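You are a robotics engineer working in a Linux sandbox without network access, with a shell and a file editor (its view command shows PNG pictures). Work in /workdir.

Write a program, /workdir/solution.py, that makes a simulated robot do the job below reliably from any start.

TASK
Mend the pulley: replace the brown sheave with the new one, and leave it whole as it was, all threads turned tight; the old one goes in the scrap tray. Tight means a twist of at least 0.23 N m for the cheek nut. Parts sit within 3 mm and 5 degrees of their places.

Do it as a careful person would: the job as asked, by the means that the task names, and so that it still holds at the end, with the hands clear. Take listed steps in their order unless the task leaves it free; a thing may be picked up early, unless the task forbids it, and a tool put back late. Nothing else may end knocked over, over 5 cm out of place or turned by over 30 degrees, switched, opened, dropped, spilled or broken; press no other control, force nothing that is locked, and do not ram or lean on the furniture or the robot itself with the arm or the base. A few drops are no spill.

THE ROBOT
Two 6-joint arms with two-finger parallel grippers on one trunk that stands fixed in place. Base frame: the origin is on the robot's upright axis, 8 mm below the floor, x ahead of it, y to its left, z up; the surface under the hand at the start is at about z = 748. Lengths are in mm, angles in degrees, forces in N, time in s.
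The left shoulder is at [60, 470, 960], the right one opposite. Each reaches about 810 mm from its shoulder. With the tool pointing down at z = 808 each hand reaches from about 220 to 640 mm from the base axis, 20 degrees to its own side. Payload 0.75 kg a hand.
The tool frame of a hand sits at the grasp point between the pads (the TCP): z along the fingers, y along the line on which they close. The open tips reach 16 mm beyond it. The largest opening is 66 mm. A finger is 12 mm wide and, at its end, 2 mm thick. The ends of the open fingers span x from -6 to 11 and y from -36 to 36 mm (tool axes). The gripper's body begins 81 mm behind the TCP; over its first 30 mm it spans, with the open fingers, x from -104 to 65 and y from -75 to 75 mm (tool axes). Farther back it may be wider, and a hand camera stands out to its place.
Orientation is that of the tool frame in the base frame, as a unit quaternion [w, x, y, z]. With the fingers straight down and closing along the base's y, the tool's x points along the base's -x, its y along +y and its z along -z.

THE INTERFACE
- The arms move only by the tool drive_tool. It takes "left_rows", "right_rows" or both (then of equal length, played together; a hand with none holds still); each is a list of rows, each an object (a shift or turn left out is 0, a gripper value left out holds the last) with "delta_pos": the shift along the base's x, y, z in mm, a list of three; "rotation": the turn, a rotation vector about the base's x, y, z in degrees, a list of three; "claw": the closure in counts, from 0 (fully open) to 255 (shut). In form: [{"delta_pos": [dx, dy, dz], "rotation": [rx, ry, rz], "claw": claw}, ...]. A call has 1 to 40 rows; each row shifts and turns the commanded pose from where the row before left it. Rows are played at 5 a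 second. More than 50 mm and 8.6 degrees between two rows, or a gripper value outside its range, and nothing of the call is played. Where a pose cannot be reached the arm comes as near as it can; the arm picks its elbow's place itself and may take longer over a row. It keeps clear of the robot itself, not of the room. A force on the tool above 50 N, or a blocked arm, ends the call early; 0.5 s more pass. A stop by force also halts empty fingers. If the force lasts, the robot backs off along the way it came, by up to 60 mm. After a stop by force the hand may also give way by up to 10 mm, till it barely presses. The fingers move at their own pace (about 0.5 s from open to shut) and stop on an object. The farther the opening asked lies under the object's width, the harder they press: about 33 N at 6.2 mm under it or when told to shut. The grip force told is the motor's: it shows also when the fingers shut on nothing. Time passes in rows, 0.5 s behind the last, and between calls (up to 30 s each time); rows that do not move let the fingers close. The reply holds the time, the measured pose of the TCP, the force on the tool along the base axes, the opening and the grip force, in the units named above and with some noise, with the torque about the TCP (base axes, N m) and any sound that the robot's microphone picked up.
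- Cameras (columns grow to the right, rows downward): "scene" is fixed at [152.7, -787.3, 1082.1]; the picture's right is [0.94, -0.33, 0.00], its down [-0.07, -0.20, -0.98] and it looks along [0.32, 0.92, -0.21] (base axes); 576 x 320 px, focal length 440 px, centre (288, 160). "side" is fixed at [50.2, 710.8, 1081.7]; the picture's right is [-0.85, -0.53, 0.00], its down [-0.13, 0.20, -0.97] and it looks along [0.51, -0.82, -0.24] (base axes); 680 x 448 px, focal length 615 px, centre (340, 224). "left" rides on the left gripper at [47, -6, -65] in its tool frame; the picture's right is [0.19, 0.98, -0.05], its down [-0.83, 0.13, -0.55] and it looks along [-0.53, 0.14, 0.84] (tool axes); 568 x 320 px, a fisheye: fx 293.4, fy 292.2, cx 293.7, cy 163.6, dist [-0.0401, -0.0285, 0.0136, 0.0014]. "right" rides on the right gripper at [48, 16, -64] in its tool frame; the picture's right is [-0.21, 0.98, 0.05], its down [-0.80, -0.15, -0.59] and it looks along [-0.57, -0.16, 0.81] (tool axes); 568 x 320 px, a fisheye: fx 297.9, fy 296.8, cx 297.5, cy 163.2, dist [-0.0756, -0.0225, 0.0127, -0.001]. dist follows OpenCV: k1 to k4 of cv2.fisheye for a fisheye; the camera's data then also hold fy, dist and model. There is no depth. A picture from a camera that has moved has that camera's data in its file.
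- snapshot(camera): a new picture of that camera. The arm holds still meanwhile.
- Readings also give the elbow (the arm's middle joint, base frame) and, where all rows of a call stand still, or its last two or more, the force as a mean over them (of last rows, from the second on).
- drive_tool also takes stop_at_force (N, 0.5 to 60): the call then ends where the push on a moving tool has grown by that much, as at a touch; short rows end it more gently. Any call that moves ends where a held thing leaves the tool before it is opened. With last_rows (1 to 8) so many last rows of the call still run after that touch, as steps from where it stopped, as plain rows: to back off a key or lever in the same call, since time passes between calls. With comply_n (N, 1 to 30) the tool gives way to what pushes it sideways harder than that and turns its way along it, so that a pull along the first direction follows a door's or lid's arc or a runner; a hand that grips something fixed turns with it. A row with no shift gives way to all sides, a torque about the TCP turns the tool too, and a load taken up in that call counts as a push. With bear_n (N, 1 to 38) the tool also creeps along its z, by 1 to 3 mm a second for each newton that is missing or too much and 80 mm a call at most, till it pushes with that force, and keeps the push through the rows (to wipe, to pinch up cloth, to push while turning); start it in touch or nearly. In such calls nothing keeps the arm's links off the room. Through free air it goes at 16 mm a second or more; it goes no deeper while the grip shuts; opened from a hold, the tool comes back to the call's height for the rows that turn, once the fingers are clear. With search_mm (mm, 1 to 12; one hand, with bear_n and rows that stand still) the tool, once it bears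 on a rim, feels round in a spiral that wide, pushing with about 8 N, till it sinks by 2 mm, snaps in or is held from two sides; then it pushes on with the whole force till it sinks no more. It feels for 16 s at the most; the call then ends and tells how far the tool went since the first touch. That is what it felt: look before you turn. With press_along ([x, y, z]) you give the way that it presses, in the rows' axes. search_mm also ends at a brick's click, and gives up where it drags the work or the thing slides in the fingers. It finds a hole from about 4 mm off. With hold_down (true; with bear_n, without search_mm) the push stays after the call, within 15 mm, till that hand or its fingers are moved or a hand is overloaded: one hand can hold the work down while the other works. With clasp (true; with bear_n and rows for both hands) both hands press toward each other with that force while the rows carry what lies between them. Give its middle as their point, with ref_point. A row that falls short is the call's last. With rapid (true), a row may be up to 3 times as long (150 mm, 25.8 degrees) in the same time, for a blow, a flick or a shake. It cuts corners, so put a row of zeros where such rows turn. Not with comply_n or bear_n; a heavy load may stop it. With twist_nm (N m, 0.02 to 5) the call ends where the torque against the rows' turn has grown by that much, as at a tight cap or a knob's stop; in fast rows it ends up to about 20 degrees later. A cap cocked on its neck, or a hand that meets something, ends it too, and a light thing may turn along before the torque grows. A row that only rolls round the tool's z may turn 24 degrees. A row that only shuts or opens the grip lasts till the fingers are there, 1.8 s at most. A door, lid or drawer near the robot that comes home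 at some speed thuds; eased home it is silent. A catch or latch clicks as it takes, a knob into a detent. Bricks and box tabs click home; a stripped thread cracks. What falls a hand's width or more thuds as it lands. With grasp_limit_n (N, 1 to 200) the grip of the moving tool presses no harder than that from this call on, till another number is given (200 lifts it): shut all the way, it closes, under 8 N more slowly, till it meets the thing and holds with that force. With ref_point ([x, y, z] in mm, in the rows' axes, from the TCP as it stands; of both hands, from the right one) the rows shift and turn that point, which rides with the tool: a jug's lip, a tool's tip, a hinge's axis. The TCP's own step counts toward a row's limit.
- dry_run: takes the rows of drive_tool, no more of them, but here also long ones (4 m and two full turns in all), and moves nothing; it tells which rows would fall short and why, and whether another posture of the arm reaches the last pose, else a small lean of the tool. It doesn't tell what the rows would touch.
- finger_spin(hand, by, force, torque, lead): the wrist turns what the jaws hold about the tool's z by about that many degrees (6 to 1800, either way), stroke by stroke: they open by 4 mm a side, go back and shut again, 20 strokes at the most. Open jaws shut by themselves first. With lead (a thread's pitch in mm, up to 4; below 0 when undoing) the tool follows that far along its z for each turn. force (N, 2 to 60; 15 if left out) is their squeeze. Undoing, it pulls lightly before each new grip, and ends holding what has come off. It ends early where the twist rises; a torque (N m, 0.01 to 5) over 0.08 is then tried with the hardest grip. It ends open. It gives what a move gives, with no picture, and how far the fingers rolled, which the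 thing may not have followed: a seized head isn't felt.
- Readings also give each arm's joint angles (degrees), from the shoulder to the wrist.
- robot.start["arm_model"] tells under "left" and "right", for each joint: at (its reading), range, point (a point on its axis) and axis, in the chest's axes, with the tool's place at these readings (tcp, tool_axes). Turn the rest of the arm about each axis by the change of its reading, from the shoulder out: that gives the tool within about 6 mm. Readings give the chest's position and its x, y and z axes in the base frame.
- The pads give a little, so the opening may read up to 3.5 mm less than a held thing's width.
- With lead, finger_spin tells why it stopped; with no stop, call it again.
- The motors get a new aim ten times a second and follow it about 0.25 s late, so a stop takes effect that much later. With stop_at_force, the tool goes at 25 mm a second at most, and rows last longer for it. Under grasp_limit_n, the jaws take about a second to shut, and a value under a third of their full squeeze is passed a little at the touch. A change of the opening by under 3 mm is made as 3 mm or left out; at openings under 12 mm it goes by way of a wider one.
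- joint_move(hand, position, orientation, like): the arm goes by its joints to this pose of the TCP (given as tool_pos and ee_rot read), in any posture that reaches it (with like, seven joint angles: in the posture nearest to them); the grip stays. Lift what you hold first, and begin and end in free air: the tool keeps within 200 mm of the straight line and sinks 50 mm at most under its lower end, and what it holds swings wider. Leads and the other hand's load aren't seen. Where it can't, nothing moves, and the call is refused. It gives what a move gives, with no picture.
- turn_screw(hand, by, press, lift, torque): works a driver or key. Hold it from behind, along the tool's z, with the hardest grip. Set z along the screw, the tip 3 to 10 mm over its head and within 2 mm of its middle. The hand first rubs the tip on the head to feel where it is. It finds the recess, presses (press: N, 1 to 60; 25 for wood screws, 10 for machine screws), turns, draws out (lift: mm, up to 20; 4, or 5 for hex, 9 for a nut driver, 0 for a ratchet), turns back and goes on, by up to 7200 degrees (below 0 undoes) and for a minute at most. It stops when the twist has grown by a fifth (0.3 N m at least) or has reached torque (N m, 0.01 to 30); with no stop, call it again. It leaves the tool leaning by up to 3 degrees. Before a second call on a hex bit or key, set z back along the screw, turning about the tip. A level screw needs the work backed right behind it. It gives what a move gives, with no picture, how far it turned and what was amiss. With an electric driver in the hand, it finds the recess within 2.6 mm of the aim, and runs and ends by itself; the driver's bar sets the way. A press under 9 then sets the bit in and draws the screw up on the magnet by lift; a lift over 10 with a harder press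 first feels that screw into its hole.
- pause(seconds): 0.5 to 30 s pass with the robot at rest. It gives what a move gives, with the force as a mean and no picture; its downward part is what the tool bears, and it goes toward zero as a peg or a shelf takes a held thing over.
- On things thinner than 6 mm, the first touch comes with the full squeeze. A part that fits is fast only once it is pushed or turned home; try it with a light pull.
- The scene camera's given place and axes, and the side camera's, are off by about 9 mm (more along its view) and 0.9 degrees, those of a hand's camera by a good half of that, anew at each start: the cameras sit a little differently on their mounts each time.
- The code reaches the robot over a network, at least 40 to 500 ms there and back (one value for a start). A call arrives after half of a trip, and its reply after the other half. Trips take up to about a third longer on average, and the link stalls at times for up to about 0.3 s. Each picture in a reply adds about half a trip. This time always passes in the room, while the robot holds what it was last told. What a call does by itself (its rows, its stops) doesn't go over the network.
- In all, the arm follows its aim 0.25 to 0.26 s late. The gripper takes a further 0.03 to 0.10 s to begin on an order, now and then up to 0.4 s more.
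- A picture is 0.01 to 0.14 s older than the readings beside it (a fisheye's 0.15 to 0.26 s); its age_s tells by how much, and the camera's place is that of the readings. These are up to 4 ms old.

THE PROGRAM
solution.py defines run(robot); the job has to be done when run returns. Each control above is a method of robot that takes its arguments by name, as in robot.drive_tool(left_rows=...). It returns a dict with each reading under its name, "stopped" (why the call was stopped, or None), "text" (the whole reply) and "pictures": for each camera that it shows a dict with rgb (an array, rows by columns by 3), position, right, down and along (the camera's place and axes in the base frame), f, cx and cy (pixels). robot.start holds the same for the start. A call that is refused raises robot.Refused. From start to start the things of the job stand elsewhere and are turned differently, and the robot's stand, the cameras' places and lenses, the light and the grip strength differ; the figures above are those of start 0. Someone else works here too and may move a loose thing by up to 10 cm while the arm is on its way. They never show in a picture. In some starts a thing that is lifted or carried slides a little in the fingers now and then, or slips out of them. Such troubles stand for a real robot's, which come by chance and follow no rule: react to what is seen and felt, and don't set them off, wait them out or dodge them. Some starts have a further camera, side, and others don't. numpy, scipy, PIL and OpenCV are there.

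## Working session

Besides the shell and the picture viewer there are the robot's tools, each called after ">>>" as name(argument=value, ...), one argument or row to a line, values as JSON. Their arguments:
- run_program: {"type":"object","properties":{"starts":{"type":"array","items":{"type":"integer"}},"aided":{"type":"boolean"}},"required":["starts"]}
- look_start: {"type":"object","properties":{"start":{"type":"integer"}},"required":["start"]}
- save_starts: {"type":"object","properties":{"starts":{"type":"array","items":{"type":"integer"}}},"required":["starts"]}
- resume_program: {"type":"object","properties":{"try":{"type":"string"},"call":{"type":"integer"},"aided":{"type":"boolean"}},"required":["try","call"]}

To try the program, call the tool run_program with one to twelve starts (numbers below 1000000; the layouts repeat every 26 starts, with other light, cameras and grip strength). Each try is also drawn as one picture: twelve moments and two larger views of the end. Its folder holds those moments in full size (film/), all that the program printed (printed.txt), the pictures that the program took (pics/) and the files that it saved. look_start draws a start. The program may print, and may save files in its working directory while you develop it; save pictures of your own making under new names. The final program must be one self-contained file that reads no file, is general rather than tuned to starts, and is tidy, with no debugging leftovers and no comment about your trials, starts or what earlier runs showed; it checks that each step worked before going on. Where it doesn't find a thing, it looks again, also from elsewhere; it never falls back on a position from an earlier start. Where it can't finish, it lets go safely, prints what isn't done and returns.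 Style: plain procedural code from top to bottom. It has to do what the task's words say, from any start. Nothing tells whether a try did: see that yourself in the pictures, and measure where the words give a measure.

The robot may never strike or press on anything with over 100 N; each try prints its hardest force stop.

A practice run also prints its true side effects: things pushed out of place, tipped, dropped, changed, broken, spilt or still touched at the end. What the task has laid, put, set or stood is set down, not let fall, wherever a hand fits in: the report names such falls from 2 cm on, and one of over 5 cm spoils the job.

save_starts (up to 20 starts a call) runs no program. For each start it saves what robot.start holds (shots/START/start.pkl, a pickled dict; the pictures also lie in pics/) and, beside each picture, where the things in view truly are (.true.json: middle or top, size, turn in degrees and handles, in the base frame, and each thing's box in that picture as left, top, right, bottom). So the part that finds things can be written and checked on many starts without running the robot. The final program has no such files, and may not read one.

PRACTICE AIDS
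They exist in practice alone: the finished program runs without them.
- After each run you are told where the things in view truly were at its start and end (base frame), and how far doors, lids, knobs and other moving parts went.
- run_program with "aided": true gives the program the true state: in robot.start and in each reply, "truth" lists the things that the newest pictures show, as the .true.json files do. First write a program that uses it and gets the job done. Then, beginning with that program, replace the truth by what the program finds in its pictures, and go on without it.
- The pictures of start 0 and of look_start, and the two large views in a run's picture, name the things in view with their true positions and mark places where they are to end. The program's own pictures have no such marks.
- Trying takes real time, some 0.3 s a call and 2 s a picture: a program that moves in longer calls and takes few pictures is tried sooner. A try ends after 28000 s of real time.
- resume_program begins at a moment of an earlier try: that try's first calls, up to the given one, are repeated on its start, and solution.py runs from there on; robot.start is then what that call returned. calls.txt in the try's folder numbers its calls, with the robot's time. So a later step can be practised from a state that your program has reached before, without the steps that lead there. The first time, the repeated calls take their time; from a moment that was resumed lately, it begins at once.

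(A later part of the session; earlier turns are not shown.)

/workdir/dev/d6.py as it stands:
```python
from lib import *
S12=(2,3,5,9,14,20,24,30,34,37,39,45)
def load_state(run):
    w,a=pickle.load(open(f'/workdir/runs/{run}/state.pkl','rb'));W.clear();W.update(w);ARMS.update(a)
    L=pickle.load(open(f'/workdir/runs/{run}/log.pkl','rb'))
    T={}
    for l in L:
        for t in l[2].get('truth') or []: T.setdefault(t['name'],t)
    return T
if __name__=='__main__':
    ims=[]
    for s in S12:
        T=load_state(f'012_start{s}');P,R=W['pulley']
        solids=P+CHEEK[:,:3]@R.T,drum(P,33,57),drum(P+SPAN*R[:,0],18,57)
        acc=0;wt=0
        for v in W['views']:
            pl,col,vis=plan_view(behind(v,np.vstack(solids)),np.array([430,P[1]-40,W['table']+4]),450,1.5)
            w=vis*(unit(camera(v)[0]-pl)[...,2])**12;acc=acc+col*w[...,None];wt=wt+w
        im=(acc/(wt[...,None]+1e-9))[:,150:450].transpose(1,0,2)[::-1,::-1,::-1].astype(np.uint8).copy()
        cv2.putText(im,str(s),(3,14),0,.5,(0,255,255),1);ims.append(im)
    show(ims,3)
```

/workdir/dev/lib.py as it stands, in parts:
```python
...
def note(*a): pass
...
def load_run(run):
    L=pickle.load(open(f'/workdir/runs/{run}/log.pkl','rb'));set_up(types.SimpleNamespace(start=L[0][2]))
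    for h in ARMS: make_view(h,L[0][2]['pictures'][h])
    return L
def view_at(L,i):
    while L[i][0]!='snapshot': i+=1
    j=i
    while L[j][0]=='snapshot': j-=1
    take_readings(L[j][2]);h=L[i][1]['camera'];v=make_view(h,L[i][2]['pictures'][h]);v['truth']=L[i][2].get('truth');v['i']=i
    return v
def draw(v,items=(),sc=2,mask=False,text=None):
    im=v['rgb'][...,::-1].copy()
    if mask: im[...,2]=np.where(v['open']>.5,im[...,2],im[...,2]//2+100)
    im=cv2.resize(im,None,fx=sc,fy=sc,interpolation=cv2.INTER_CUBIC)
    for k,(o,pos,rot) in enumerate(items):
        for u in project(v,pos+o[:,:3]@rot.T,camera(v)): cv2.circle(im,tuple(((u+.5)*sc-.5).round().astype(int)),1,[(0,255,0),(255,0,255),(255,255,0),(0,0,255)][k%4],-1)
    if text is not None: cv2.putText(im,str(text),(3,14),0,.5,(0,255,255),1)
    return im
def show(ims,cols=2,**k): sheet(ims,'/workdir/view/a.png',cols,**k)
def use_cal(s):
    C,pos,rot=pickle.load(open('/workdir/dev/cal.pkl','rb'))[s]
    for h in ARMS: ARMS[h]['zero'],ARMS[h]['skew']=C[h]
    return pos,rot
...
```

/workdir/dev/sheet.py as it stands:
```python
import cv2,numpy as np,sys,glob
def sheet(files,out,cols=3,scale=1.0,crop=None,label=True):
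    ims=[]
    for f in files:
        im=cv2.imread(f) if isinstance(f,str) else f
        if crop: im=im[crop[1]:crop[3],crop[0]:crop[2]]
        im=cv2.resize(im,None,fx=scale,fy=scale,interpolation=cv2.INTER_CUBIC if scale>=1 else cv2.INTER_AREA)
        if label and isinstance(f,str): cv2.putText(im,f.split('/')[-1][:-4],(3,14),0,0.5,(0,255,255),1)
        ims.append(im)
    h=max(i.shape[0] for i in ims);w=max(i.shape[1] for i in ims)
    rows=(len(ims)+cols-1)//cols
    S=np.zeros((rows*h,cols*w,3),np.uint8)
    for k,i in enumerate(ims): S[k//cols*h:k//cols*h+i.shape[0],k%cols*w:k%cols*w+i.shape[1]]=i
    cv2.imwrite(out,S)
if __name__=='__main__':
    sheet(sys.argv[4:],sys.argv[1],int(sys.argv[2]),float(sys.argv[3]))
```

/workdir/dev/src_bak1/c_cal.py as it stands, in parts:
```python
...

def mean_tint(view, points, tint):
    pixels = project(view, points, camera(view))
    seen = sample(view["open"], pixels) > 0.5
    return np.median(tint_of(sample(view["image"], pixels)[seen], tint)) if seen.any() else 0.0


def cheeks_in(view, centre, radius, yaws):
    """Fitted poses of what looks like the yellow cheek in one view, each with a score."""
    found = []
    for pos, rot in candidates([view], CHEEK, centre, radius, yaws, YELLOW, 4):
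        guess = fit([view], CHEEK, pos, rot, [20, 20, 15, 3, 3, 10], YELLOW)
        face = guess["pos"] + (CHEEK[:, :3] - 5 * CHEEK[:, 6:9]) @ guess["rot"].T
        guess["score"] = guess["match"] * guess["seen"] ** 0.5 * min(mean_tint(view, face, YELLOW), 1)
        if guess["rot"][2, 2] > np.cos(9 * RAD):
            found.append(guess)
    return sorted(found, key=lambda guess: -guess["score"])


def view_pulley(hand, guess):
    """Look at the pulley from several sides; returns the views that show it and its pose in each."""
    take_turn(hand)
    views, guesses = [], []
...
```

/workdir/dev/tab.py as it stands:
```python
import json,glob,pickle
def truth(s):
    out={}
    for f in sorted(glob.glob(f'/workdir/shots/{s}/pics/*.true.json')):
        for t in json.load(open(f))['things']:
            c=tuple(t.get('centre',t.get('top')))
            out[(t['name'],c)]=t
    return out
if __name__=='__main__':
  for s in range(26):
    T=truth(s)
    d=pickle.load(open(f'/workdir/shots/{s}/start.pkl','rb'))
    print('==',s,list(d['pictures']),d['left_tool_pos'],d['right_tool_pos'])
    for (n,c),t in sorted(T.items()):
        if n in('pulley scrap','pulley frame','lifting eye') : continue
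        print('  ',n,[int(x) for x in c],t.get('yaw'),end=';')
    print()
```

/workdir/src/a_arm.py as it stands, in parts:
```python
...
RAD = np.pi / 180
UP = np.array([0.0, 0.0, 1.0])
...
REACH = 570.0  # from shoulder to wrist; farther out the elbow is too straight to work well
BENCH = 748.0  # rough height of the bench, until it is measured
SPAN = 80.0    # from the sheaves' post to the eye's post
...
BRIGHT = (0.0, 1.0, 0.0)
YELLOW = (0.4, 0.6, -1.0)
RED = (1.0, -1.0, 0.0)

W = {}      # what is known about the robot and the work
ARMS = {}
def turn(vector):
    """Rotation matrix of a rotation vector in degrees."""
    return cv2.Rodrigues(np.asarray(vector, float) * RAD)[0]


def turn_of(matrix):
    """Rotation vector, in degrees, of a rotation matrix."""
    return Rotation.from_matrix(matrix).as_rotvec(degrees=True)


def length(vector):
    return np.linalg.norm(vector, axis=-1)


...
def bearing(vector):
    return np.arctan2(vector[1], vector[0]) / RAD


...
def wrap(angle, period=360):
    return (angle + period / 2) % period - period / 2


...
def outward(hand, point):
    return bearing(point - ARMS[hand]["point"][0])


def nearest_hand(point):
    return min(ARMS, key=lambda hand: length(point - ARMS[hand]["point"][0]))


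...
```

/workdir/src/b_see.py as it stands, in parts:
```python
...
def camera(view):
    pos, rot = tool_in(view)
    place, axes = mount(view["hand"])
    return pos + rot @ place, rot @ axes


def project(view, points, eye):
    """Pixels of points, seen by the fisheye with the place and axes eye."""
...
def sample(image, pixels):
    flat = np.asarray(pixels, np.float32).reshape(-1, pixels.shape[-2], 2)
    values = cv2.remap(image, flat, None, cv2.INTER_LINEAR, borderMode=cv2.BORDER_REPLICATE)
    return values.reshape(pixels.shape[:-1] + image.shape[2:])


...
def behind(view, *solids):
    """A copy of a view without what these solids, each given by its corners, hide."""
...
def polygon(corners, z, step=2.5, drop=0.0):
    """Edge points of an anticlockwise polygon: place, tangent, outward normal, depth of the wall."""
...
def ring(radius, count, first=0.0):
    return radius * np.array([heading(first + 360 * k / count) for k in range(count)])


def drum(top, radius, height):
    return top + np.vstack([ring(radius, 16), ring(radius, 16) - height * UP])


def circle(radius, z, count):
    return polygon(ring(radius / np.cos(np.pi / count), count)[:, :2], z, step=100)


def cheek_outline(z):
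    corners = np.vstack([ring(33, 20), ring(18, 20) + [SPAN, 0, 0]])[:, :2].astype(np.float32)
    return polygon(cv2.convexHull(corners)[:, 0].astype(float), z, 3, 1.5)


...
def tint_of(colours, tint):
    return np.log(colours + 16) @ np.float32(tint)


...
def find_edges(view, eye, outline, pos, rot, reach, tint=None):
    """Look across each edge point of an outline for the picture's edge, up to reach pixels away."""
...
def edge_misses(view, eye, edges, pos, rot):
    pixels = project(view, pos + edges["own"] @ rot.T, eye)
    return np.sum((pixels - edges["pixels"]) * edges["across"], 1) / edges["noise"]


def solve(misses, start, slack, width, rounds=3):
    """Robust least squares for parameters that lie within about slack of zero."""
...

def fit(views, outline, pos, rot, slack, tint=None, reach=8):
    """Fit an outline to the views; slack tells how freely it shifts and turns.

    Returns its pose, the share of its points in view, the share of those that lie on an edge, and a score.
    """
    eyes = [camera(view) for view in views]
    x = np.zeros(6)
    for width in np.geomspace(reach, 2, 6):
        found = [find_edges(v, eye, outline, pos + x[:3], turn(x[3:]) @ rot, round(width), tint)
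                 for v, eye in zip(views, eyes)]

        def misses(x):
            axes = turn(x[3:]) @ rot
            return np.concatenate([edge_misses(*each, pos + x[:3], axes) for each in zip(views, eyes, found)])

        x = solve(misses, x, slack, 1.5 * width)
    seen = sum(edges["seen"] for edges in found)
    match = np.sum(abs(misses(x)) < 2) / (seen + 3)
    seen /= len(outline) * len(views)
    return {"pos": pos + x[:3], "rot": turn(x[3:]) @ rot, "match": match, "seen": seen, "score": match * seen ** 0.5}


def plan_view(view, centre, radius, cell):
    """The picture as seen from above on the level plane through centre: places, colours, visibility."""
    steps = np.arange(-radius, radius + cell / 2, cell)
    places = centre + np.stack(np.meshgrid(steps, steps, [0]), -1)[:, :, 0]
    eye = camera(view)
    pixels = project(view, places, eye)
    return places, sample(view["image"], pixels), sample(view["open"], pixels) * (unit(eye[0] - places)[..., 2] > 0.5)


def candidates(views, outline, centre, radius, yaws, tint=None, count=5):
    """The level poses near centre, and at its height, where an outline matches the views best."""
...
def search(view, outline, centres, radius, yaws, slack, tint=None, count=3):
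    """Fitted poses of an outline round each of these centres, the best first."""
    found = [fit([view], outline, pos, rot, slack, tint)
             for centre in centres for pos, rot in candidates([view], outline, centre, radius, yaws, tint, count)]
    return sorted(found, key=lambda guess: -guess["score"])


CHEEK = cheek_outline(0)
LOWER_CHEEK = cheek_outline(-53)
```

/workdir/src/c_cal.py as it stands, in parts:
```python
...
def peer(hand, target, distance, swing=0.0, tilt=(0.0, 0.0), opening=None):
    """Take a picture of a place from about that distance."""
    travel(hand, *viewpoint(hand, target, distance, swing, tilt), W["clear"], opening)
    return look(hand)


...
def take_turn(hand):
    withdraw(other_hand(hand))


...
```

View /workdir/view/a.png

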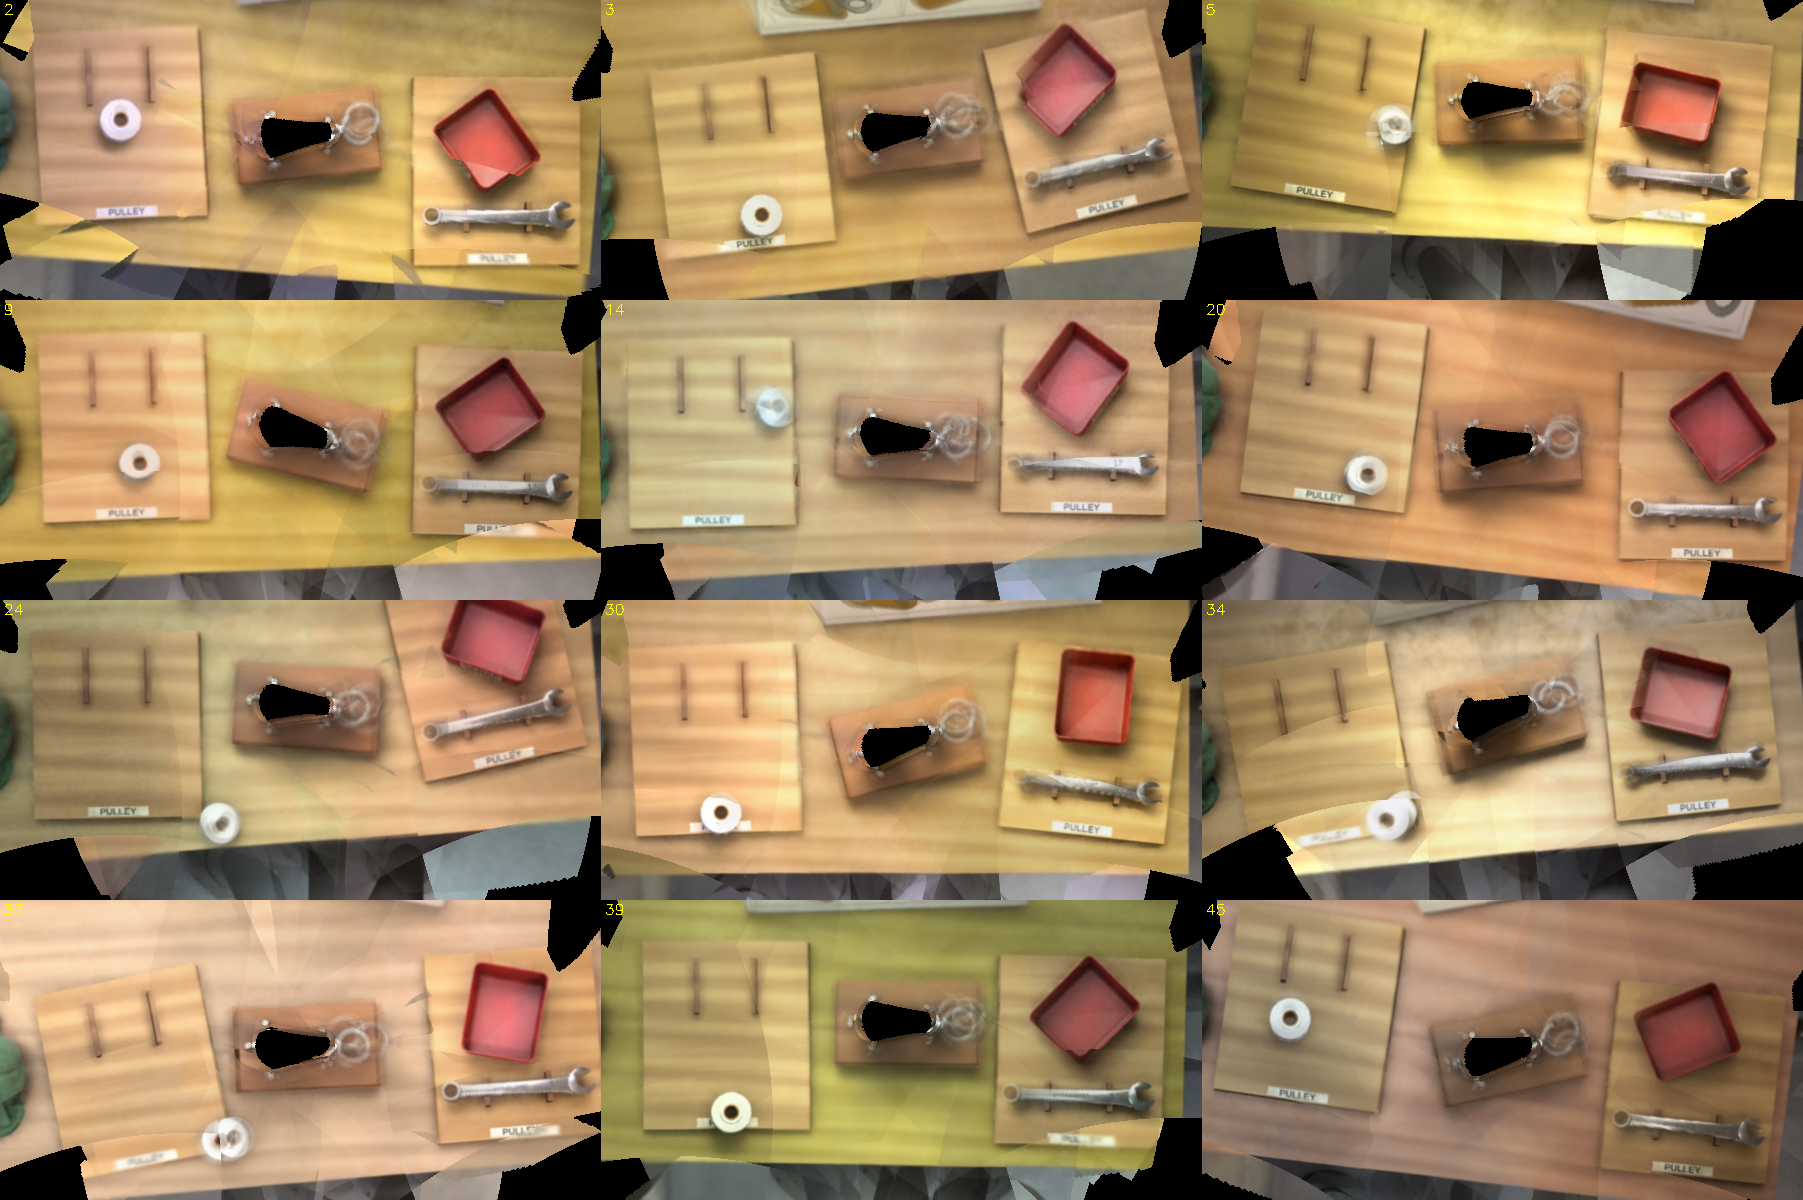

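```bash
cd /workdir
cd dev; python3 - <<'E'
from lib import *
for s in(4,8,11,13,19): print(s,[t['centre'] for (n,c),t in truth0(s).items() if n in('new sheave','scrap tray')])
ims=[]
for s,I in((0,(203,235,267,306)),):
    L=load_run(f'010_start{s}');P,R=use_cal(s)
    for i in I:
        v=view_at(L,i)
        ST=np.vstack([circle(4.2,12,10),circle(8,-4,12)])
        ims.append(draw(v,[(LOWER_CHEEK[::2],P,R),(ST,P,R),(np.vstack([ST,circle(13,-5,16)]),P+80*R[:,0],R)],sc=1.5,text=i))
show(ims,2)
E
```

```text
4 [[327.0, 193.0, 751.0], [493.0, -366.0, 756.0]]
8 [[335.0, 284.0, 757.0], [501.0, -142.0, 762.0]]
11 [[302.0, 214.0, 762.0], [474.0, -199.0, 767.0]]
13 [[330.0, 248.0, 752.0], [475.0, -284.0, 757.0]]
19 [[468.0, 188.0, 755.0], [448.0, -404.0, 760.0]]
```

View /workdir/view/a.png

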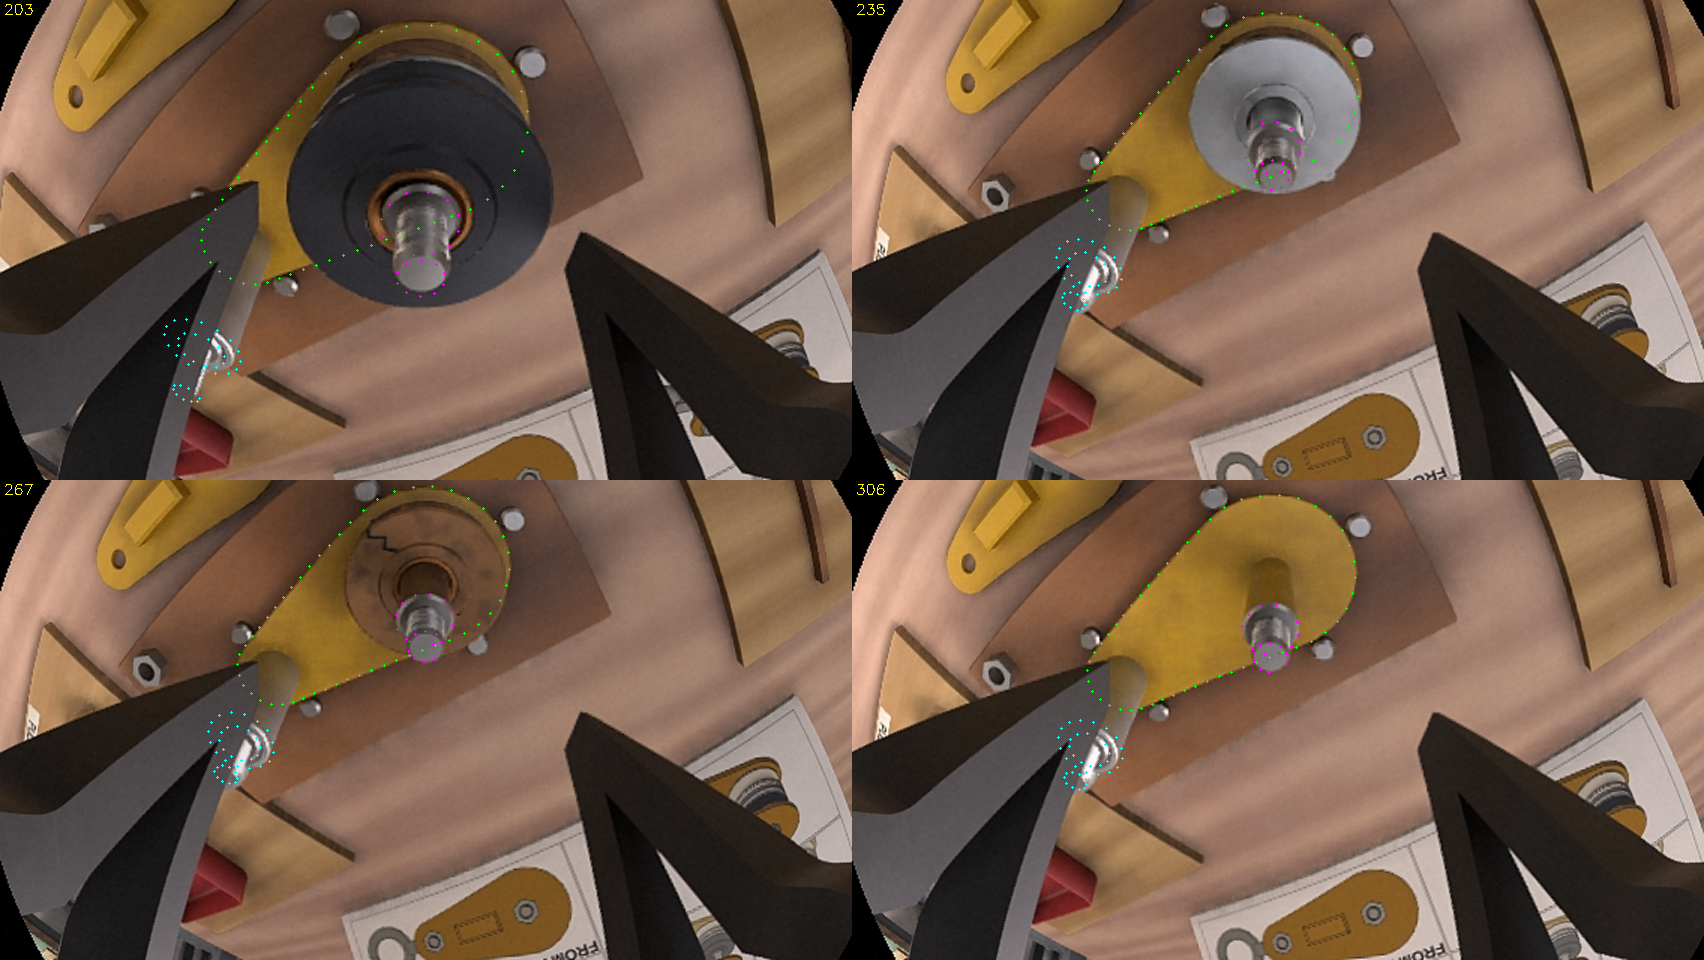

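```bash
cd /workdir && python3 - <<'E'
p='src/b_see.py';s=open(p).read()
a=s.index('def fit(');b=s.index('def plan_view')
s=s[:a]+'''def fit(views, outline, pos, rot, slack, tint=None, reach=8):
    """Fit an outline to the views; slack tells how freely it shifts and turns in its own axes.

    Returns its pose, the share of its points in view, the share of those that lie on an edge, and a score.
    """
    eyes = [camera(view) for view in views]
    x = np.zeros(6)

    def pose(x):
        return pos + rot @ x[:3], rot @ turn(x[3:])

    def misses(x):
        place, axes = pose(x)
        return np.concatenate([edge_misses(*each, place, axes) for each in zip(views, eyes, found)])

    for width in np.geomspace(reach, 2, 6):
        found = [find_edges(v, eye, outline, *pose(x), round(width), tint) for v, eye in zip(views, eyes)]
        x = solve(misses, x, slack, 1.5 * width)
    seen = sum(edges["seen"] for edges in found)
    match = np.sum(abs(misses(x)) < 2) / (seen + 3)
    seen /= len(outline) * len(views)
    return {"pos": pose(x)[0], "rot": pose(x)[1], "match": match, "seen": seen, "score": match * seen ** 0.5}


'''+s[b:]
a=s.index('CHEEK = cheek_outline(0)')
s=s[:a]+'''def mean_tint(view, points, tint):
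    pixels = project(view, points, camera(view))
    seen = sample(view["open"], pixels) > 0.5
    return np.median(tint_of(sample(view["image"], pixels)[seen], tint)) if seen.any() else 0.0


# Each outline has its origin in the part's top face; the pulley's is that of its upper cheek, on the sheaves' post.
CHEEK = cheek_outline(0)
LOWER_CHEEK = cheek_outline(-53)
HEXAGON = polygon(ring(9.8, 6)[:, :2], 0, 1.6)
TRAY = polygon(np.array([[60.0, -50], [60, 50], [-60, 50], [-60, -50]]), 0, 4, 4)
KINDS = {
    "nut": {"outline": np.vstack([HEXAGON, circle(5.15, 0, 14)]), "tint": None, "feet": [(0, 10)], "height": 8,
            "grip": (0, 0, -4), "depth": 3.0, "width": 17, "open": 28, "period": 60},
    "cheek": {"outline": CHEEK, "tint": None, "feet": [(0, 33), (40, 26), (80, 18)], "height": 4,
              "grip": (40, 0, 5.5), "depth": 4.3, "width": 16, "open": 32, "period": 180},
    "sheave": {"outline": np.vstack([circle(28, -2.3, 56), circle(11, 0, 20)]), "tint": None, "feet": [(0, 28)], "height": 20,
               "grip": (0, 0, -10), "depth": 8.5, "width": 56, "open": 66, "period": 15},
    "divider": {"outline": np.vstack([circle(28, -2.5, 56), circle(9, 0, 18)]), "tint": None, "feet": [(0, 28)], "height": 8,
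                "grip": (0, 0, -4), "depth": 3.2, "width": 56, "open": 66, "period": 15}}
'''
open(p,'w').write(s)
E
cat > dev/d7.py <<'E'
from d6 import *
ims=[]
for s in S12:
    T=load_state(f'012_start{s}');P,R=W['pulley']
    solids=np.vstack([drum(P+12*UP,33,69),drum(P+SPAN*R[:,0]+12*UP,18,69)]),drum(P+123*R[:,0]-22*UP,26,14)
    rough=0;wt=0;wood=0
    for v in W['views']:
        pl,col,vis=plan_view(behind(v,*solids),np.array([430,P[1]-40,W['table']+5]),450,2.)
        w=cv2.erode(np.float32(vis),np.ones((5,5)))/length(camera(v)[0]-pl)**4*300**4
        sh=cv2.GaussianBlur(np.log(col+16),(0,0),1.0)
        g=np.sqrt(np.sum(np.gradient(sh,axis=0)**2+np.gradient(sh,axis=1)**2,-1))
        rough=rough+w*np.minimum(g,.3);wt=wt+w;wood=wood+w*tint_of(col,(1,0,-1))
    rough=(rough+.003)/(wt+.01);wood=wood/(wt+.01)
    m=np.median(wood[wt>.1])
    im=np.stack([rough*2000,rough*2000,np.where(wood<.45*m,255,rough*2000)],-1).clip(0,255)[:,110:340].transpose(1,0,2)[::-1,::-1].astype(np.uint8).copy()
    cv2.putText(im,f'{s} {m:.2f}',(3,14),0,.5,(0,255,255),1);ims.append(im)
show(ims,4)
E
cd dev; python3 d7.py
```

```text
(no output)
```

View /workdir/view/a.png

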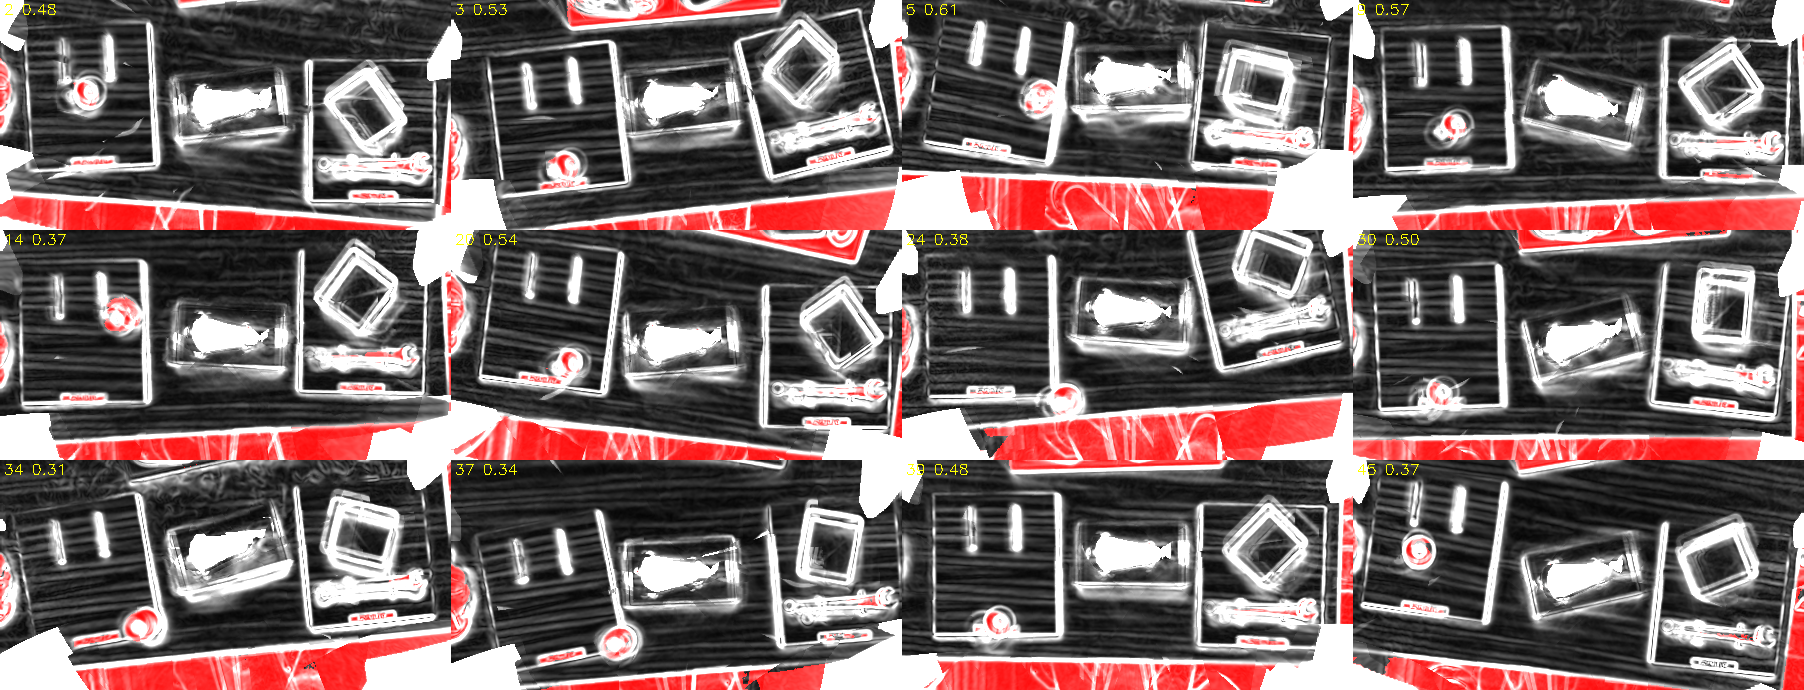

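```bash
cd /workdir && python3 - <<'E'
p='src/b_see.py';s=open(p).read()
a=s.index('# Each outline has its origin')
s=s[:a]+'''# An outline has its origin in the part's top face; the pulley's is that of its upper cheek, on the sheaves' post.
CHEEK = cheek_outline(0)
LOWER_CHEEK = cheek_outline(-53)
RIB = polygon(np.array([[57.6, -8], [57.6, 8], [22.4, 8], [22.4, -8]]), 11, 2.5)
POSTS = np.vstack([circle(radius, z, count, x) for x in (0, SPAN) for radius, z, count in ((4.2, 12, 10), (8, -4, 14))])
HEXAGON = polygon(ring(9.8, 6)[:, :2], 0, 1.6)
TRAY = polygon(np.array([[60.0, -50], [60, 50], [-60, 50], [-60, -50]]), 0, 4, 30)
# Feet are circles (x, radius) that cover a part. The fingertips go deeper by depth than the grip point,
# at any yaw that is a multiple of the period.
KINDS = {
    "nut": {"outline": np.vstack([HEXAGON, circle(5.15, 0, 14)]), "yaws": range(0, 60, 10), "feet": [(0, 10)],
            "height": 8, "grip": (0, 0, -4), "depth": 3.0, "width": 17, "open": 28, "period": 60},
    "cheek": {"outline": np.vstack([CHEEK, RIB, circle(5.5, 0, 14), circle(5.5, 0, 14, SPAN)]),
              "yaws": range(0, 360, 5), "feet": [(0, 33), (40, 26), (80, 18)],
              "height": 4, "grip": (40, 0, 5.5), "depth": 4.3, "width": 16, "open": 32, "period": 180},
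    "sheave": {"outline": np.vstack([circle(28, -2.3, 56), circle(11, 0, 20)]), "yaws": [0], "feet": [(0, 28)],
               "height": 20, "grip": (0, 0, -10), "depth": 8.5, "width": 56, "open": 66, "period": 15},
    "divider": {"outline": np.vstack([circle(28, -2.5, 56), circle(9, 0, 18)]), "yaws": [0], "feet": [(0, 28)],
                "height": 8, "grip": (0, 0, -4), "depth": 3.2, "width": 56, "open": 66, "period": 15},
    "eye": {"outline": np.vstack([circle(27, -29, 40, 43), circle(17, -29, 28, 43)]),
            "grip": (43, 0, -29), "depth": 7.0, "open": 66, "period": 180}}
# The jig, posts, studs and lifting eye as blocks: middle of the top, half sizes, corner radius, height.
FRAME = [((49.5, 0, -58), (107.5, 60), 0, 24), ((0, 0, -4), (0, 0), 8, 49), ((0, 0, 12), (0, 0), 5, 16),
         ((SPAN, 0, -4), (0, 0), 13, 49), ((SPAN, 0, 12), (0, 0), 5, 16), ((SPAN + 43, 0, -24), (0, 0), 27, 10)]
TRAY_WALLS = [((x, y, 0), (60 - abs(x), 50 - abs(y)), 0, 30) for x, y in ((58, 0), (-58, 0), (0, 48), (0, -48))]
LEVELS = (0, 9, 24)  # bench, parts boards and jig
'''
s=s.replace('''def circle(radius, z, count):
    return polygon(ring(radius / np.cos(np.pi / count), count)[:, :2], z, step=100)''','''def circle(radius, z, count, x=0.0):
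    return polygon(ring(radius / np.cos(np.pi / count), count)[:, :2] + [x, 0], z, step=100)''')
open(p,'w').write(s)
p='src/a_arm.py';s=open(p).read()
s=s.replace('''RED = (1.0, -1.0, 0.0)
''','''RED = (1.0, -1.0, 0.0)
BROWN = (1.0, 0.0, -1.0)
''').replace('''BENCH = 748.0''','''RANGE = 640.0  # from the shoulder's upright to the farthest thing that a leaning hand can take
BENCH = 748.0''')
s=s.replace('''def nearest_hand(point):
    return min(ARMS, key=lambda hand: length(point - ARMS[hand]["point"][0]))
''','''def range_of(hand, points):
    return length((points - ARMS[hand]["point"][0])[..., :2])


def nearest_hand(*points):
    return min(ARMS, key=lambda hand: range_of(hand, np.array(points)).max())
''')
open(p,'w').write(s)
E
cat > src/d_parts.py <<'E'
# ---------------------------------------------------------------- finding the parts

def add_part(name, kind, x, z):
    """A part is on the "pulley", on the "bench", in the "tray", in the "hand" or "lost"."""
    W["parts"].append(dict(KINDS[kind], name=name, kind=kind, seat=np.array([x, 0.0, z]), where="pulley"))
    return W["parts"][-1]


def seat_of(part):
    pos, rot = W["pulley"]
    return pos + rot @ part["seat"], rot


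def pose_of(part):
    return seat_of(part) if part["where"] == "pulley" else part["pose"]


def placed(blocks, pos, rot):
    return [(pos + rot @ top, rot, *sizes) for top, *sizes in blocks]


def blocks_of(part, pose):
    return placed([((x, 0, 0), (0, 0), radius, part["height"]) for x, radius in part["feet"]], *pose)


def obstacles(skip=None):
    blocks = placed(FRAME, *W["pulley"]) + (placed(TRAY_WALLS, *W["tray"]) if "tray" in W else [])
    for part in W["parts"]:
        if part is not skip and part["where"] not in ("hand", "lost"):
            blocks += blocks_of(part, pose_of(part))
    return blocks


def gap(block, points):
    """How far points lie to the side of a block."""
    top, rot, half, radius, _ = block
    return length(np.maximum(abs((points - top)[..., :2] @ rot[:2, :2]) - half, 0)) - radius


def unhidden(view, height, skip=None, least=1):
    """A view without the round things, from the radius least on, that stand above a height."""
    return behind(view, *[drum(top, radius, min(depth, top[2] - height)) for top, _, _, radius, depth in obstacles(skip)
                          if radius >= least and top[2] > height + 3])


def see_pulley(view, radius):
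    """Bring the pulley's pose up to date from a view; tells whether it was seen."""
    pos, rot = W["pulley"]
    closed = W["cheek"]["where"] == "pulley"
    outline, depth, tint = (CHEEK, 0, BRIGHT) if closed else (np.vstack([LOWER_CHEEK, POSTS]), 53, None)
    view = unhidden(view, pos[2] - depth, least=14)
    starts = [(pos - depth * UP, rot)]
    starts += candidates([view], CHEEK, starts[0][0], radius, bearing(rot[:, 0]) + np.arange(-32, 33, 4), tint)
    best = max((fit([view], outline, p + depth * UP, r, [8, 8, 0.3, 0.01, 0.01, 4], tint, 6) for p, r in starts),
               key=lambda guess: guess["score"])
    note('pulley', view["hand"], best["match"], best["seen"], best["pos"] - pos, turn_of(best["rot"] @ rot.T)[2])  #dev
    if best["match"] < 0.55 or best["seen"] < 0.25:
        return False
    W["pulley"] = np.r_[best["pos"][:2], pos[2]], turn([0, 0, bearing(best["rot"][:, 0])])
    return True


def check_pulley(hand):
    """Look where the pulley is now; returns the view that shows it."""
    take_turn(hand)
    for distance, swing, radius in ((100, 0, 30), (190, 0, 130), (190, 70, 130), (190, -70, 130)):
        pos, rot = W["pulley"]
        target = pos + rot @ [32, 0, 0 if W["cheek"]["where"] == "pulley" else -35]
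        swing += wrap(bearing(rot[:, 1]) - outward(hand, target), 180)
        view = peer(hand, target, distance, swing, opening=66)
        if see_pulley(view, radius):
            return view
    raise RuntimeError("the pulley is no longer to be seen in its jig")


def see_tray(view, centre, radius):
    """The best fit of the scrap tray in a view, or None."""
    centres = [np.r_[centre[:2], W["table"] + 39]]
    for guess in search(view, TRAY, centres, radius, range(0, 180, 6), [20, 20, 4, 0.01, 0.01, 10], RED, 4):
        inside, outside = (mean_tint(view, guess["pos"] + TRAY[:, :3] @ guess["rot"].T * k, RED) for k in (0.7, 1.4))
        if guess["score"] > 0.55 and inside > outside + 0.2:
            return guess
    return None


def sightings(view, part, centre, radius, heights):
    """Likely poses of a loose part in a view, the best first."""
    view = unhidden(view, max(heights), part)
    tilt = 1 if part["kind"] == "nut" else 3
    found = search(view, part["outline"], [np.r_[centre[:2], z] for z in heights], radius, part["yaws"],
                   [10, 10, 4, tilt, tilt, 10])
    others = [pose_of(p)[0] for p in W["parts"] if p is not part and p["where"] in ("bench", "tray")]
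    return [guess for guess in found if guess["match"] > 0.6 and guess["score"] > 0.45
            and all(length(guess["pos"] - other) > 15 for other in others)]


def resting_heights(part):
    return W["table"] + part["height"] + np.array(LEVELS)


def see_part(view, part, radius):
    """Bring a loose part's pose up to date from a view; tells whether it was seen."""
    pos = part["pose"][0]
    found = sightings(view, part, pos, radius, [pos[2]] if radius < 30 else resting_heights(part))
    note('part', part["name"], view["hand"], radius, *[(g["match"], g["seen"], (g["pos"] - pos).round(1), g["rot"][:2, 2].round(2)) for g in found[:1]])  #dev
    if not found:
        return False
    guess = found[0]
    rise = min(resting_heights(part) - guess["pos"][2], key=abs)
    if abs(rise) < 3 and guess["rot"][2, 2] > np.cos(4 * RAD):
        guess = fit([view], part["outline"], guess["pos"] + rise * UP, turn([0, 0, bearing(guess["rot"][:, 0])]),
                    [5, 5, 0.3, 0.01, 0.01, 5], reach=5)
    part["pose"] = guess["pos"], guess["rot"]
    return True


def lookouts(near):
    """Places on the bench to look at, with the hand to do it, the nearest first."""
    grid = [np.array([x, y, W["table"]]) for x in (320, 440, 560) for y in range(-450, 451, 150)]
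    places = [np.r_[near[:2], W["table"]]] * 2 + sorted(grid, key=lambda place: length(place - near))
    return [(nearest_hand(place), place, (-50, 50)[k % 2]) for k, place in enumerate(places)]


def hunt(part):
    """Look all over the bench for a part, beginning where it was last."""
    for hand, place, swing in lookouts(part["pose"][0]):
        take_turn(hand)
        view = peer(hand, place, 170, swing, opening=66)
        for guess in sightings(view, part, place, 170, resting_heights(part))[:2]:
            note('hunt', part["name"], guess["score"], guess["pos"])  #dev
            if range_of(hand, guess["pos"]) > RANGE + 60:
                continue
            part["pose"] = guess["pos"], guess["rot"]
            middle = guess["pos"] + guess["rot"] @ part["grip"]
            if all(see_part(peer(hand, middle, 110, way, opening=66), part, 8) for way in (-40, 40)):
                part["where"] = "bench"
                return
    raise RuntimeError(f"the {part['name']} was not found")


def find_tray():
    """Look where the scrap tray is now, beginning where it was last."""
    for hand, place, swing in lookouts(W.get("tray", W["pulley"])[0]):
        take_turn(hand)
        guess = see_tray(peer(hand, place, 200, swing, opening=66), place, 200)
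        note('tray', guess and (guess["score"], guess["pos"].round(), bearing(guess["rot"][:, 0])))  #dev
        if guess:
            W["tray"] = guess["pos"], guess["rot"]
            return
    raise RuntimeError("the scrap tray was not found")


def map_bench(views):
    """A map of how much clutter the views show at each place of the bench."""
    pos, rot = W["pulley"]
    pulley = np.vstack([drum(pos + 12 * UP, 33, 69), drum(pos + rot @ [SPAN, 0, 12], 18, 69)])
    edges, wood, weights = 0.003, 0, 0.01
    for view in views:
        view = behind(view, pulley, drum(pos + rot @ [SPAN + 43, 0, -22], 28, 14))
        places, colours, visible = plan_view(view, np.r_[pos[:2], W["table"] + 5], 400, 2)
        weight = cv2.erode(np.float32(visible), np.ones((5, 5))) * (300 / length(camera(view)[0] - places)) ** 4
        shade = cv2.GaussianBlur(np.log(colours + 16), (0, 0), 1.0)
        edges = edges + weight * np.minimum(length(np.concatenate(np.gradient(shade, axis=(0, 1)), -1)), 0.3)
        wood = wood + weight * tint_of(colours, BROWN)
        weights = weights + weight
    wood = wood / weights
    W["places"] = places
    W["clutter"] = np.float32(np.where(wood < 0.45 * np.median(wood[weights > 0.1]), 0.3, edges / weights))


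def free_spot(part, hands):
    """A clear pose on the bench for a part, within reach of these hands and away from the spots kept for others."""
    pos, rot = seat_of(part)
    places = W["places"]
    blocks = obstacles(part) + placed([((0, 0, 0), (60, 50), 10, 30)], *W["tray"])
    blocks += [block for p in W["parts"] if p is not part and "spot" in p for block in blocks_of(p, p["spot"])]
    cost = length(places - pos) / 30
    for hand in hands:
        far = range_of(hand, places + rot @ part["grip"])
        cost += np.maximum(far - 500, 0) / 15 + np.maximum(far - RANGE + 25, 0) + np.maximum(330 - far, 0) / 3
    clutter = 0
    for x, radius in part["feet"]:
        centres = places + x * rot[:, 0]
        near = 0
        for margin, weight in ((0, 300), (8, 100), (24, 20)):
            disc = cv2.getStructuringElement(cv2.MORPH_ELLIPSE, (radius + margin + 1,) * 2)
            near = near + weight * sample(cv2.dilate(W["clutter"], disc), (centres - places[0, 0])[..., :2] / 2)
        room = np.min([gap(block, centres) for block in blocks], 0) - radius
        clutter = np.maximum(clutter, near + np.maximum(22 - room, 0) ** 2 / 5)
    spot = places[np.unravel_index(np.argmin(cost + clutter), cost.shape)]
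    note('spot', part["name"], spot, (cost + clutter).min())  #dev
    return np.r_[spot[:2], W["table"] + part["height"]], rot


def eye_angle(views):
    """How far the lifting eye is turned from the pulley's long axis, or None if it isn't seen."""
    pos, rot = W["pulley"]
    views = [behind(view, pos + CHEEK[:, :3] @ rot.T, drum(pos + SPAN * rot[:, 0], 16, 40)) for view in views]
    best = max((fit(views, KINDS["eye"]["outline"], pos + SPAN * rot[:, 0], rot @ turn([0, 0, yaw]), [0.01] * 5 + [10], reach=5)
                for yaw in range(-60, 61, 6)), key=lambda guess: guess["score"])
    note('eye', best["match"], best["seen"], turn_of(best["rot"] @ rot.T)[2])  #dev
    return turn_of(best["rot"] @ rot.T)[2] if best["score"] > 0.35 else None


def survey(new):
    """Look over the bench for the new sheave, the scrap tray and free room."""
    pos, rot = W["pulley"]
    middle = np.r_[(pos + 32 * rot[:, 0])[:2], W["table"]]
    views = []
    for hand, side in (("left", 1), ("right", -1)):
        take_turn(hand)
        views += [peer(hand, middle + [x, side * y, 0], 220, side * swing, opening=66)
                  for x, y, swing in ((-120, 50, -50), (-70, 240, 10), (60, 280, 10))]
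    close_views = W.pop("views")
    map_bench(close_views + views)
    W["eye"] = eye_angle(close_views[::2])
    trays = list(filter(None, (see_tray(view, middle, 400) for view in views)))
    if trays:
        best = max(trays, key=lambda guess: guess["score"])
        W["tray"] = best["pos"], best["rot"]
    else:
        find_tray()
    found = [guess for view in views for guess in sightings(view, new, middle, 400, resting_heights(new)[:2])
             if range_of(nearest_hand(guess["pos"]), guess["pos"]) < RANGE and guess["score"] > 0.7]
    if found:
        best = max(found, key=lambda guess: guess["score"])
        new.update(pose=(best["pos"], best["rot"]), where="bench")
    else:
        new["pose"] = middle, rot
        hunt(new)
E
cat > dev/d8.py <<'E'
from d6 import *
import lib,time
ims=[]
for s in S12:
    T=load_state(f'012_start{s}');P,R=W['pulley'];W['parts']=[];t0=time.time()
    nuts=[add_part('nut','nut',x,8) for x in(0,80)];W['cheek']=add_part('cheek','cheek',0,0)
    up=add_part('up','sheave',0,-5);dv=add_part('div','divider',0,-25);lo=add_part('lo','sheave',0,-33);new=add_part('new','sheave',0,-33);new['where']='lost'
    V=W['views'];middle=np.r_[(P+32*R[:,0])[:2],W['table']]
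    map_bench(V);lib.note=lambda *a:o.extend(np.round(a[1:],2) if a[0]=='eye' else [round(a[-1])]);o=[]
    eye_angle(V[:-6:2])
    tr=[g for g in(see_tray(v,middle,400) for v in V[-6:]) if g];b=max(tr,key=lambda g:g['score']);W['tray']=b['pos'],b['rot']
    f=sorted([g for v in V[-6:] for g in sightings(v,new,middle,400,resting_heights(new)[:2])],key=lambda g:-g['score'])
    tp=np.array(T['new sheave']['centre'])+10*UP
    bad=[g for g in f if length(g['pos']-tp)>20]
    new.update(pose=(f[0]['pos'],f[0]['rot']),where='bench')
    lo['spot']=free_spot(lo,list(ARMS))
    for p in(W['cheek'],up,dv,*nuts): p['spot']=free_spot(p,[nearest_hand(seat_of(p)[0]+R@p['grip'])])
    print(s,'tray',[round(float(g['score']),2) for g in tr],(b['pos']-T['scrap tray']['centre']).round(),round(wrap(bearing(b['rot'][:,0])-T['scrap tray']['yaw'],180)),'new %.2f'%f[0]['score'],(f[0]['pos']-tp).round(),'bad %.2f'%(bad[0]['score'] if bad else 0),np.array(o),round(time.time()-t0))
    im=cv2.cvtColor((W['clutter']*1500).clip(0,255).astype(np.uint8),8)
    for p in W['parts']:
        if 'spot' in p:
            for bl in blocks_of(p,p['spot']): cv2.circle(im,tuple(((bl[0]-W['places'][0,0])[:2]/2).round().astype(int)),bl[3]//2,(0,0,255) if p is lo else (0,255,0),1)
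    ims.append(im[:,70:280].transpose(1,0,2)[::-1,::-1].copy())
show(ims,4)
E
cd dev; time python3 d8.py 2>&1 | head -30
```

```text
2 tray [0.68, 0.59, 0.71] [ 4. -1. 16.] 1 new 0.82 [ 6. 13. -5.] bad 0.52 [  0.22   0.52 -54.17  32.    26.    26.    27.    18.    17.  ] 12
3 tray [0.81, 0.73, 0.66] [  9. -18.   9.] 0 new 0.76 [ 4.  3. -0.] bad 0.51 [ 0.29  0.48 -1.38 24.   31.   20.   23.   17.   20.  ] 13
5 tray [0.87, 0.85, 0.71] [17. -8.  9.] 1 new 0.82 [ 6. 10. -6.] bad 0.45 [ 0.36  0.51 -4.8  30.   28.   29.   29.   20.   24.  ] 13
9 tray [0.77, 0.64, 0.81] [-6. -5. 15.] 1 new 0.82 [-7. -1.  5.] bad 0.49 [ 0.34  0.53 -4.56 29.   31.   23.   29.   15.   17.  ] 12
14 tray [0.67, 0.77] [ 6.  5. 15.] 2 new 0.71 [-0.  6.  3.] bad 0.00 [ 0.33  0.42  9.1  29.   26.   22.   23.   17.   20.  ] 12
20 tray [0.64] [-1. -7. 17.] 0 new 0.87 [ 5. -7. -5.] bad 0.00 [ 0.33  0.33  7.46 31.   25.   25.   26.   17.   17.  ] 12
24 tray [0.65] [ 7. -1. 16.] 1 new 0.84 [ 9. -6. -2.] bad 0.00 [ 0.37  0.5  -4.49 30.   31.   23.   28.   20.   21.  ] 12
30 tray [0.7, 0.83] [ 3. -4. 13.] 1 new 0.84 [ 1. 15. -4.] bad 0.00 [ 0.41  0.38 -5.49 31.   26.   29.   37.   20.   18.  ] 12
34 tray [0.79, 0.86] [ 3.  5. 18.] 0 new 0.77 [-0.  4.  4.] bad 0.00 [ 0.3   0.49 -4.66 26.   27.   24.   28.   18.   19.  ] 12
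37 tray [0.64, 0.9] [-1.  3. 15.] 0 new 0.74 [-2.  4.  1.] bad 0.00 [ 0.32  0.26  9.02 26.   22.   21.   22.   18.   20.  ] 12
39 tray [0.83, 0.68, 0.8] [  7. -15.  10.] -1 new 0.80 [-3. 16. -3.] bad 0.60 [ 0.27  0.47  3.09 26.   37.   22.   27.   17.   16.  ] 12
45 tray [0.75, 0.91, 0.89] [ 3. -4. 10.] 0 new 0.90 [ 5. -2. -5.] bad 0.49 [ 0.33  0.39 -4.66 27.   21.   23.   23.   16.   18.  ] 13
real	2m29.962s
user	2m28.590s
sys	0m1.697s
```

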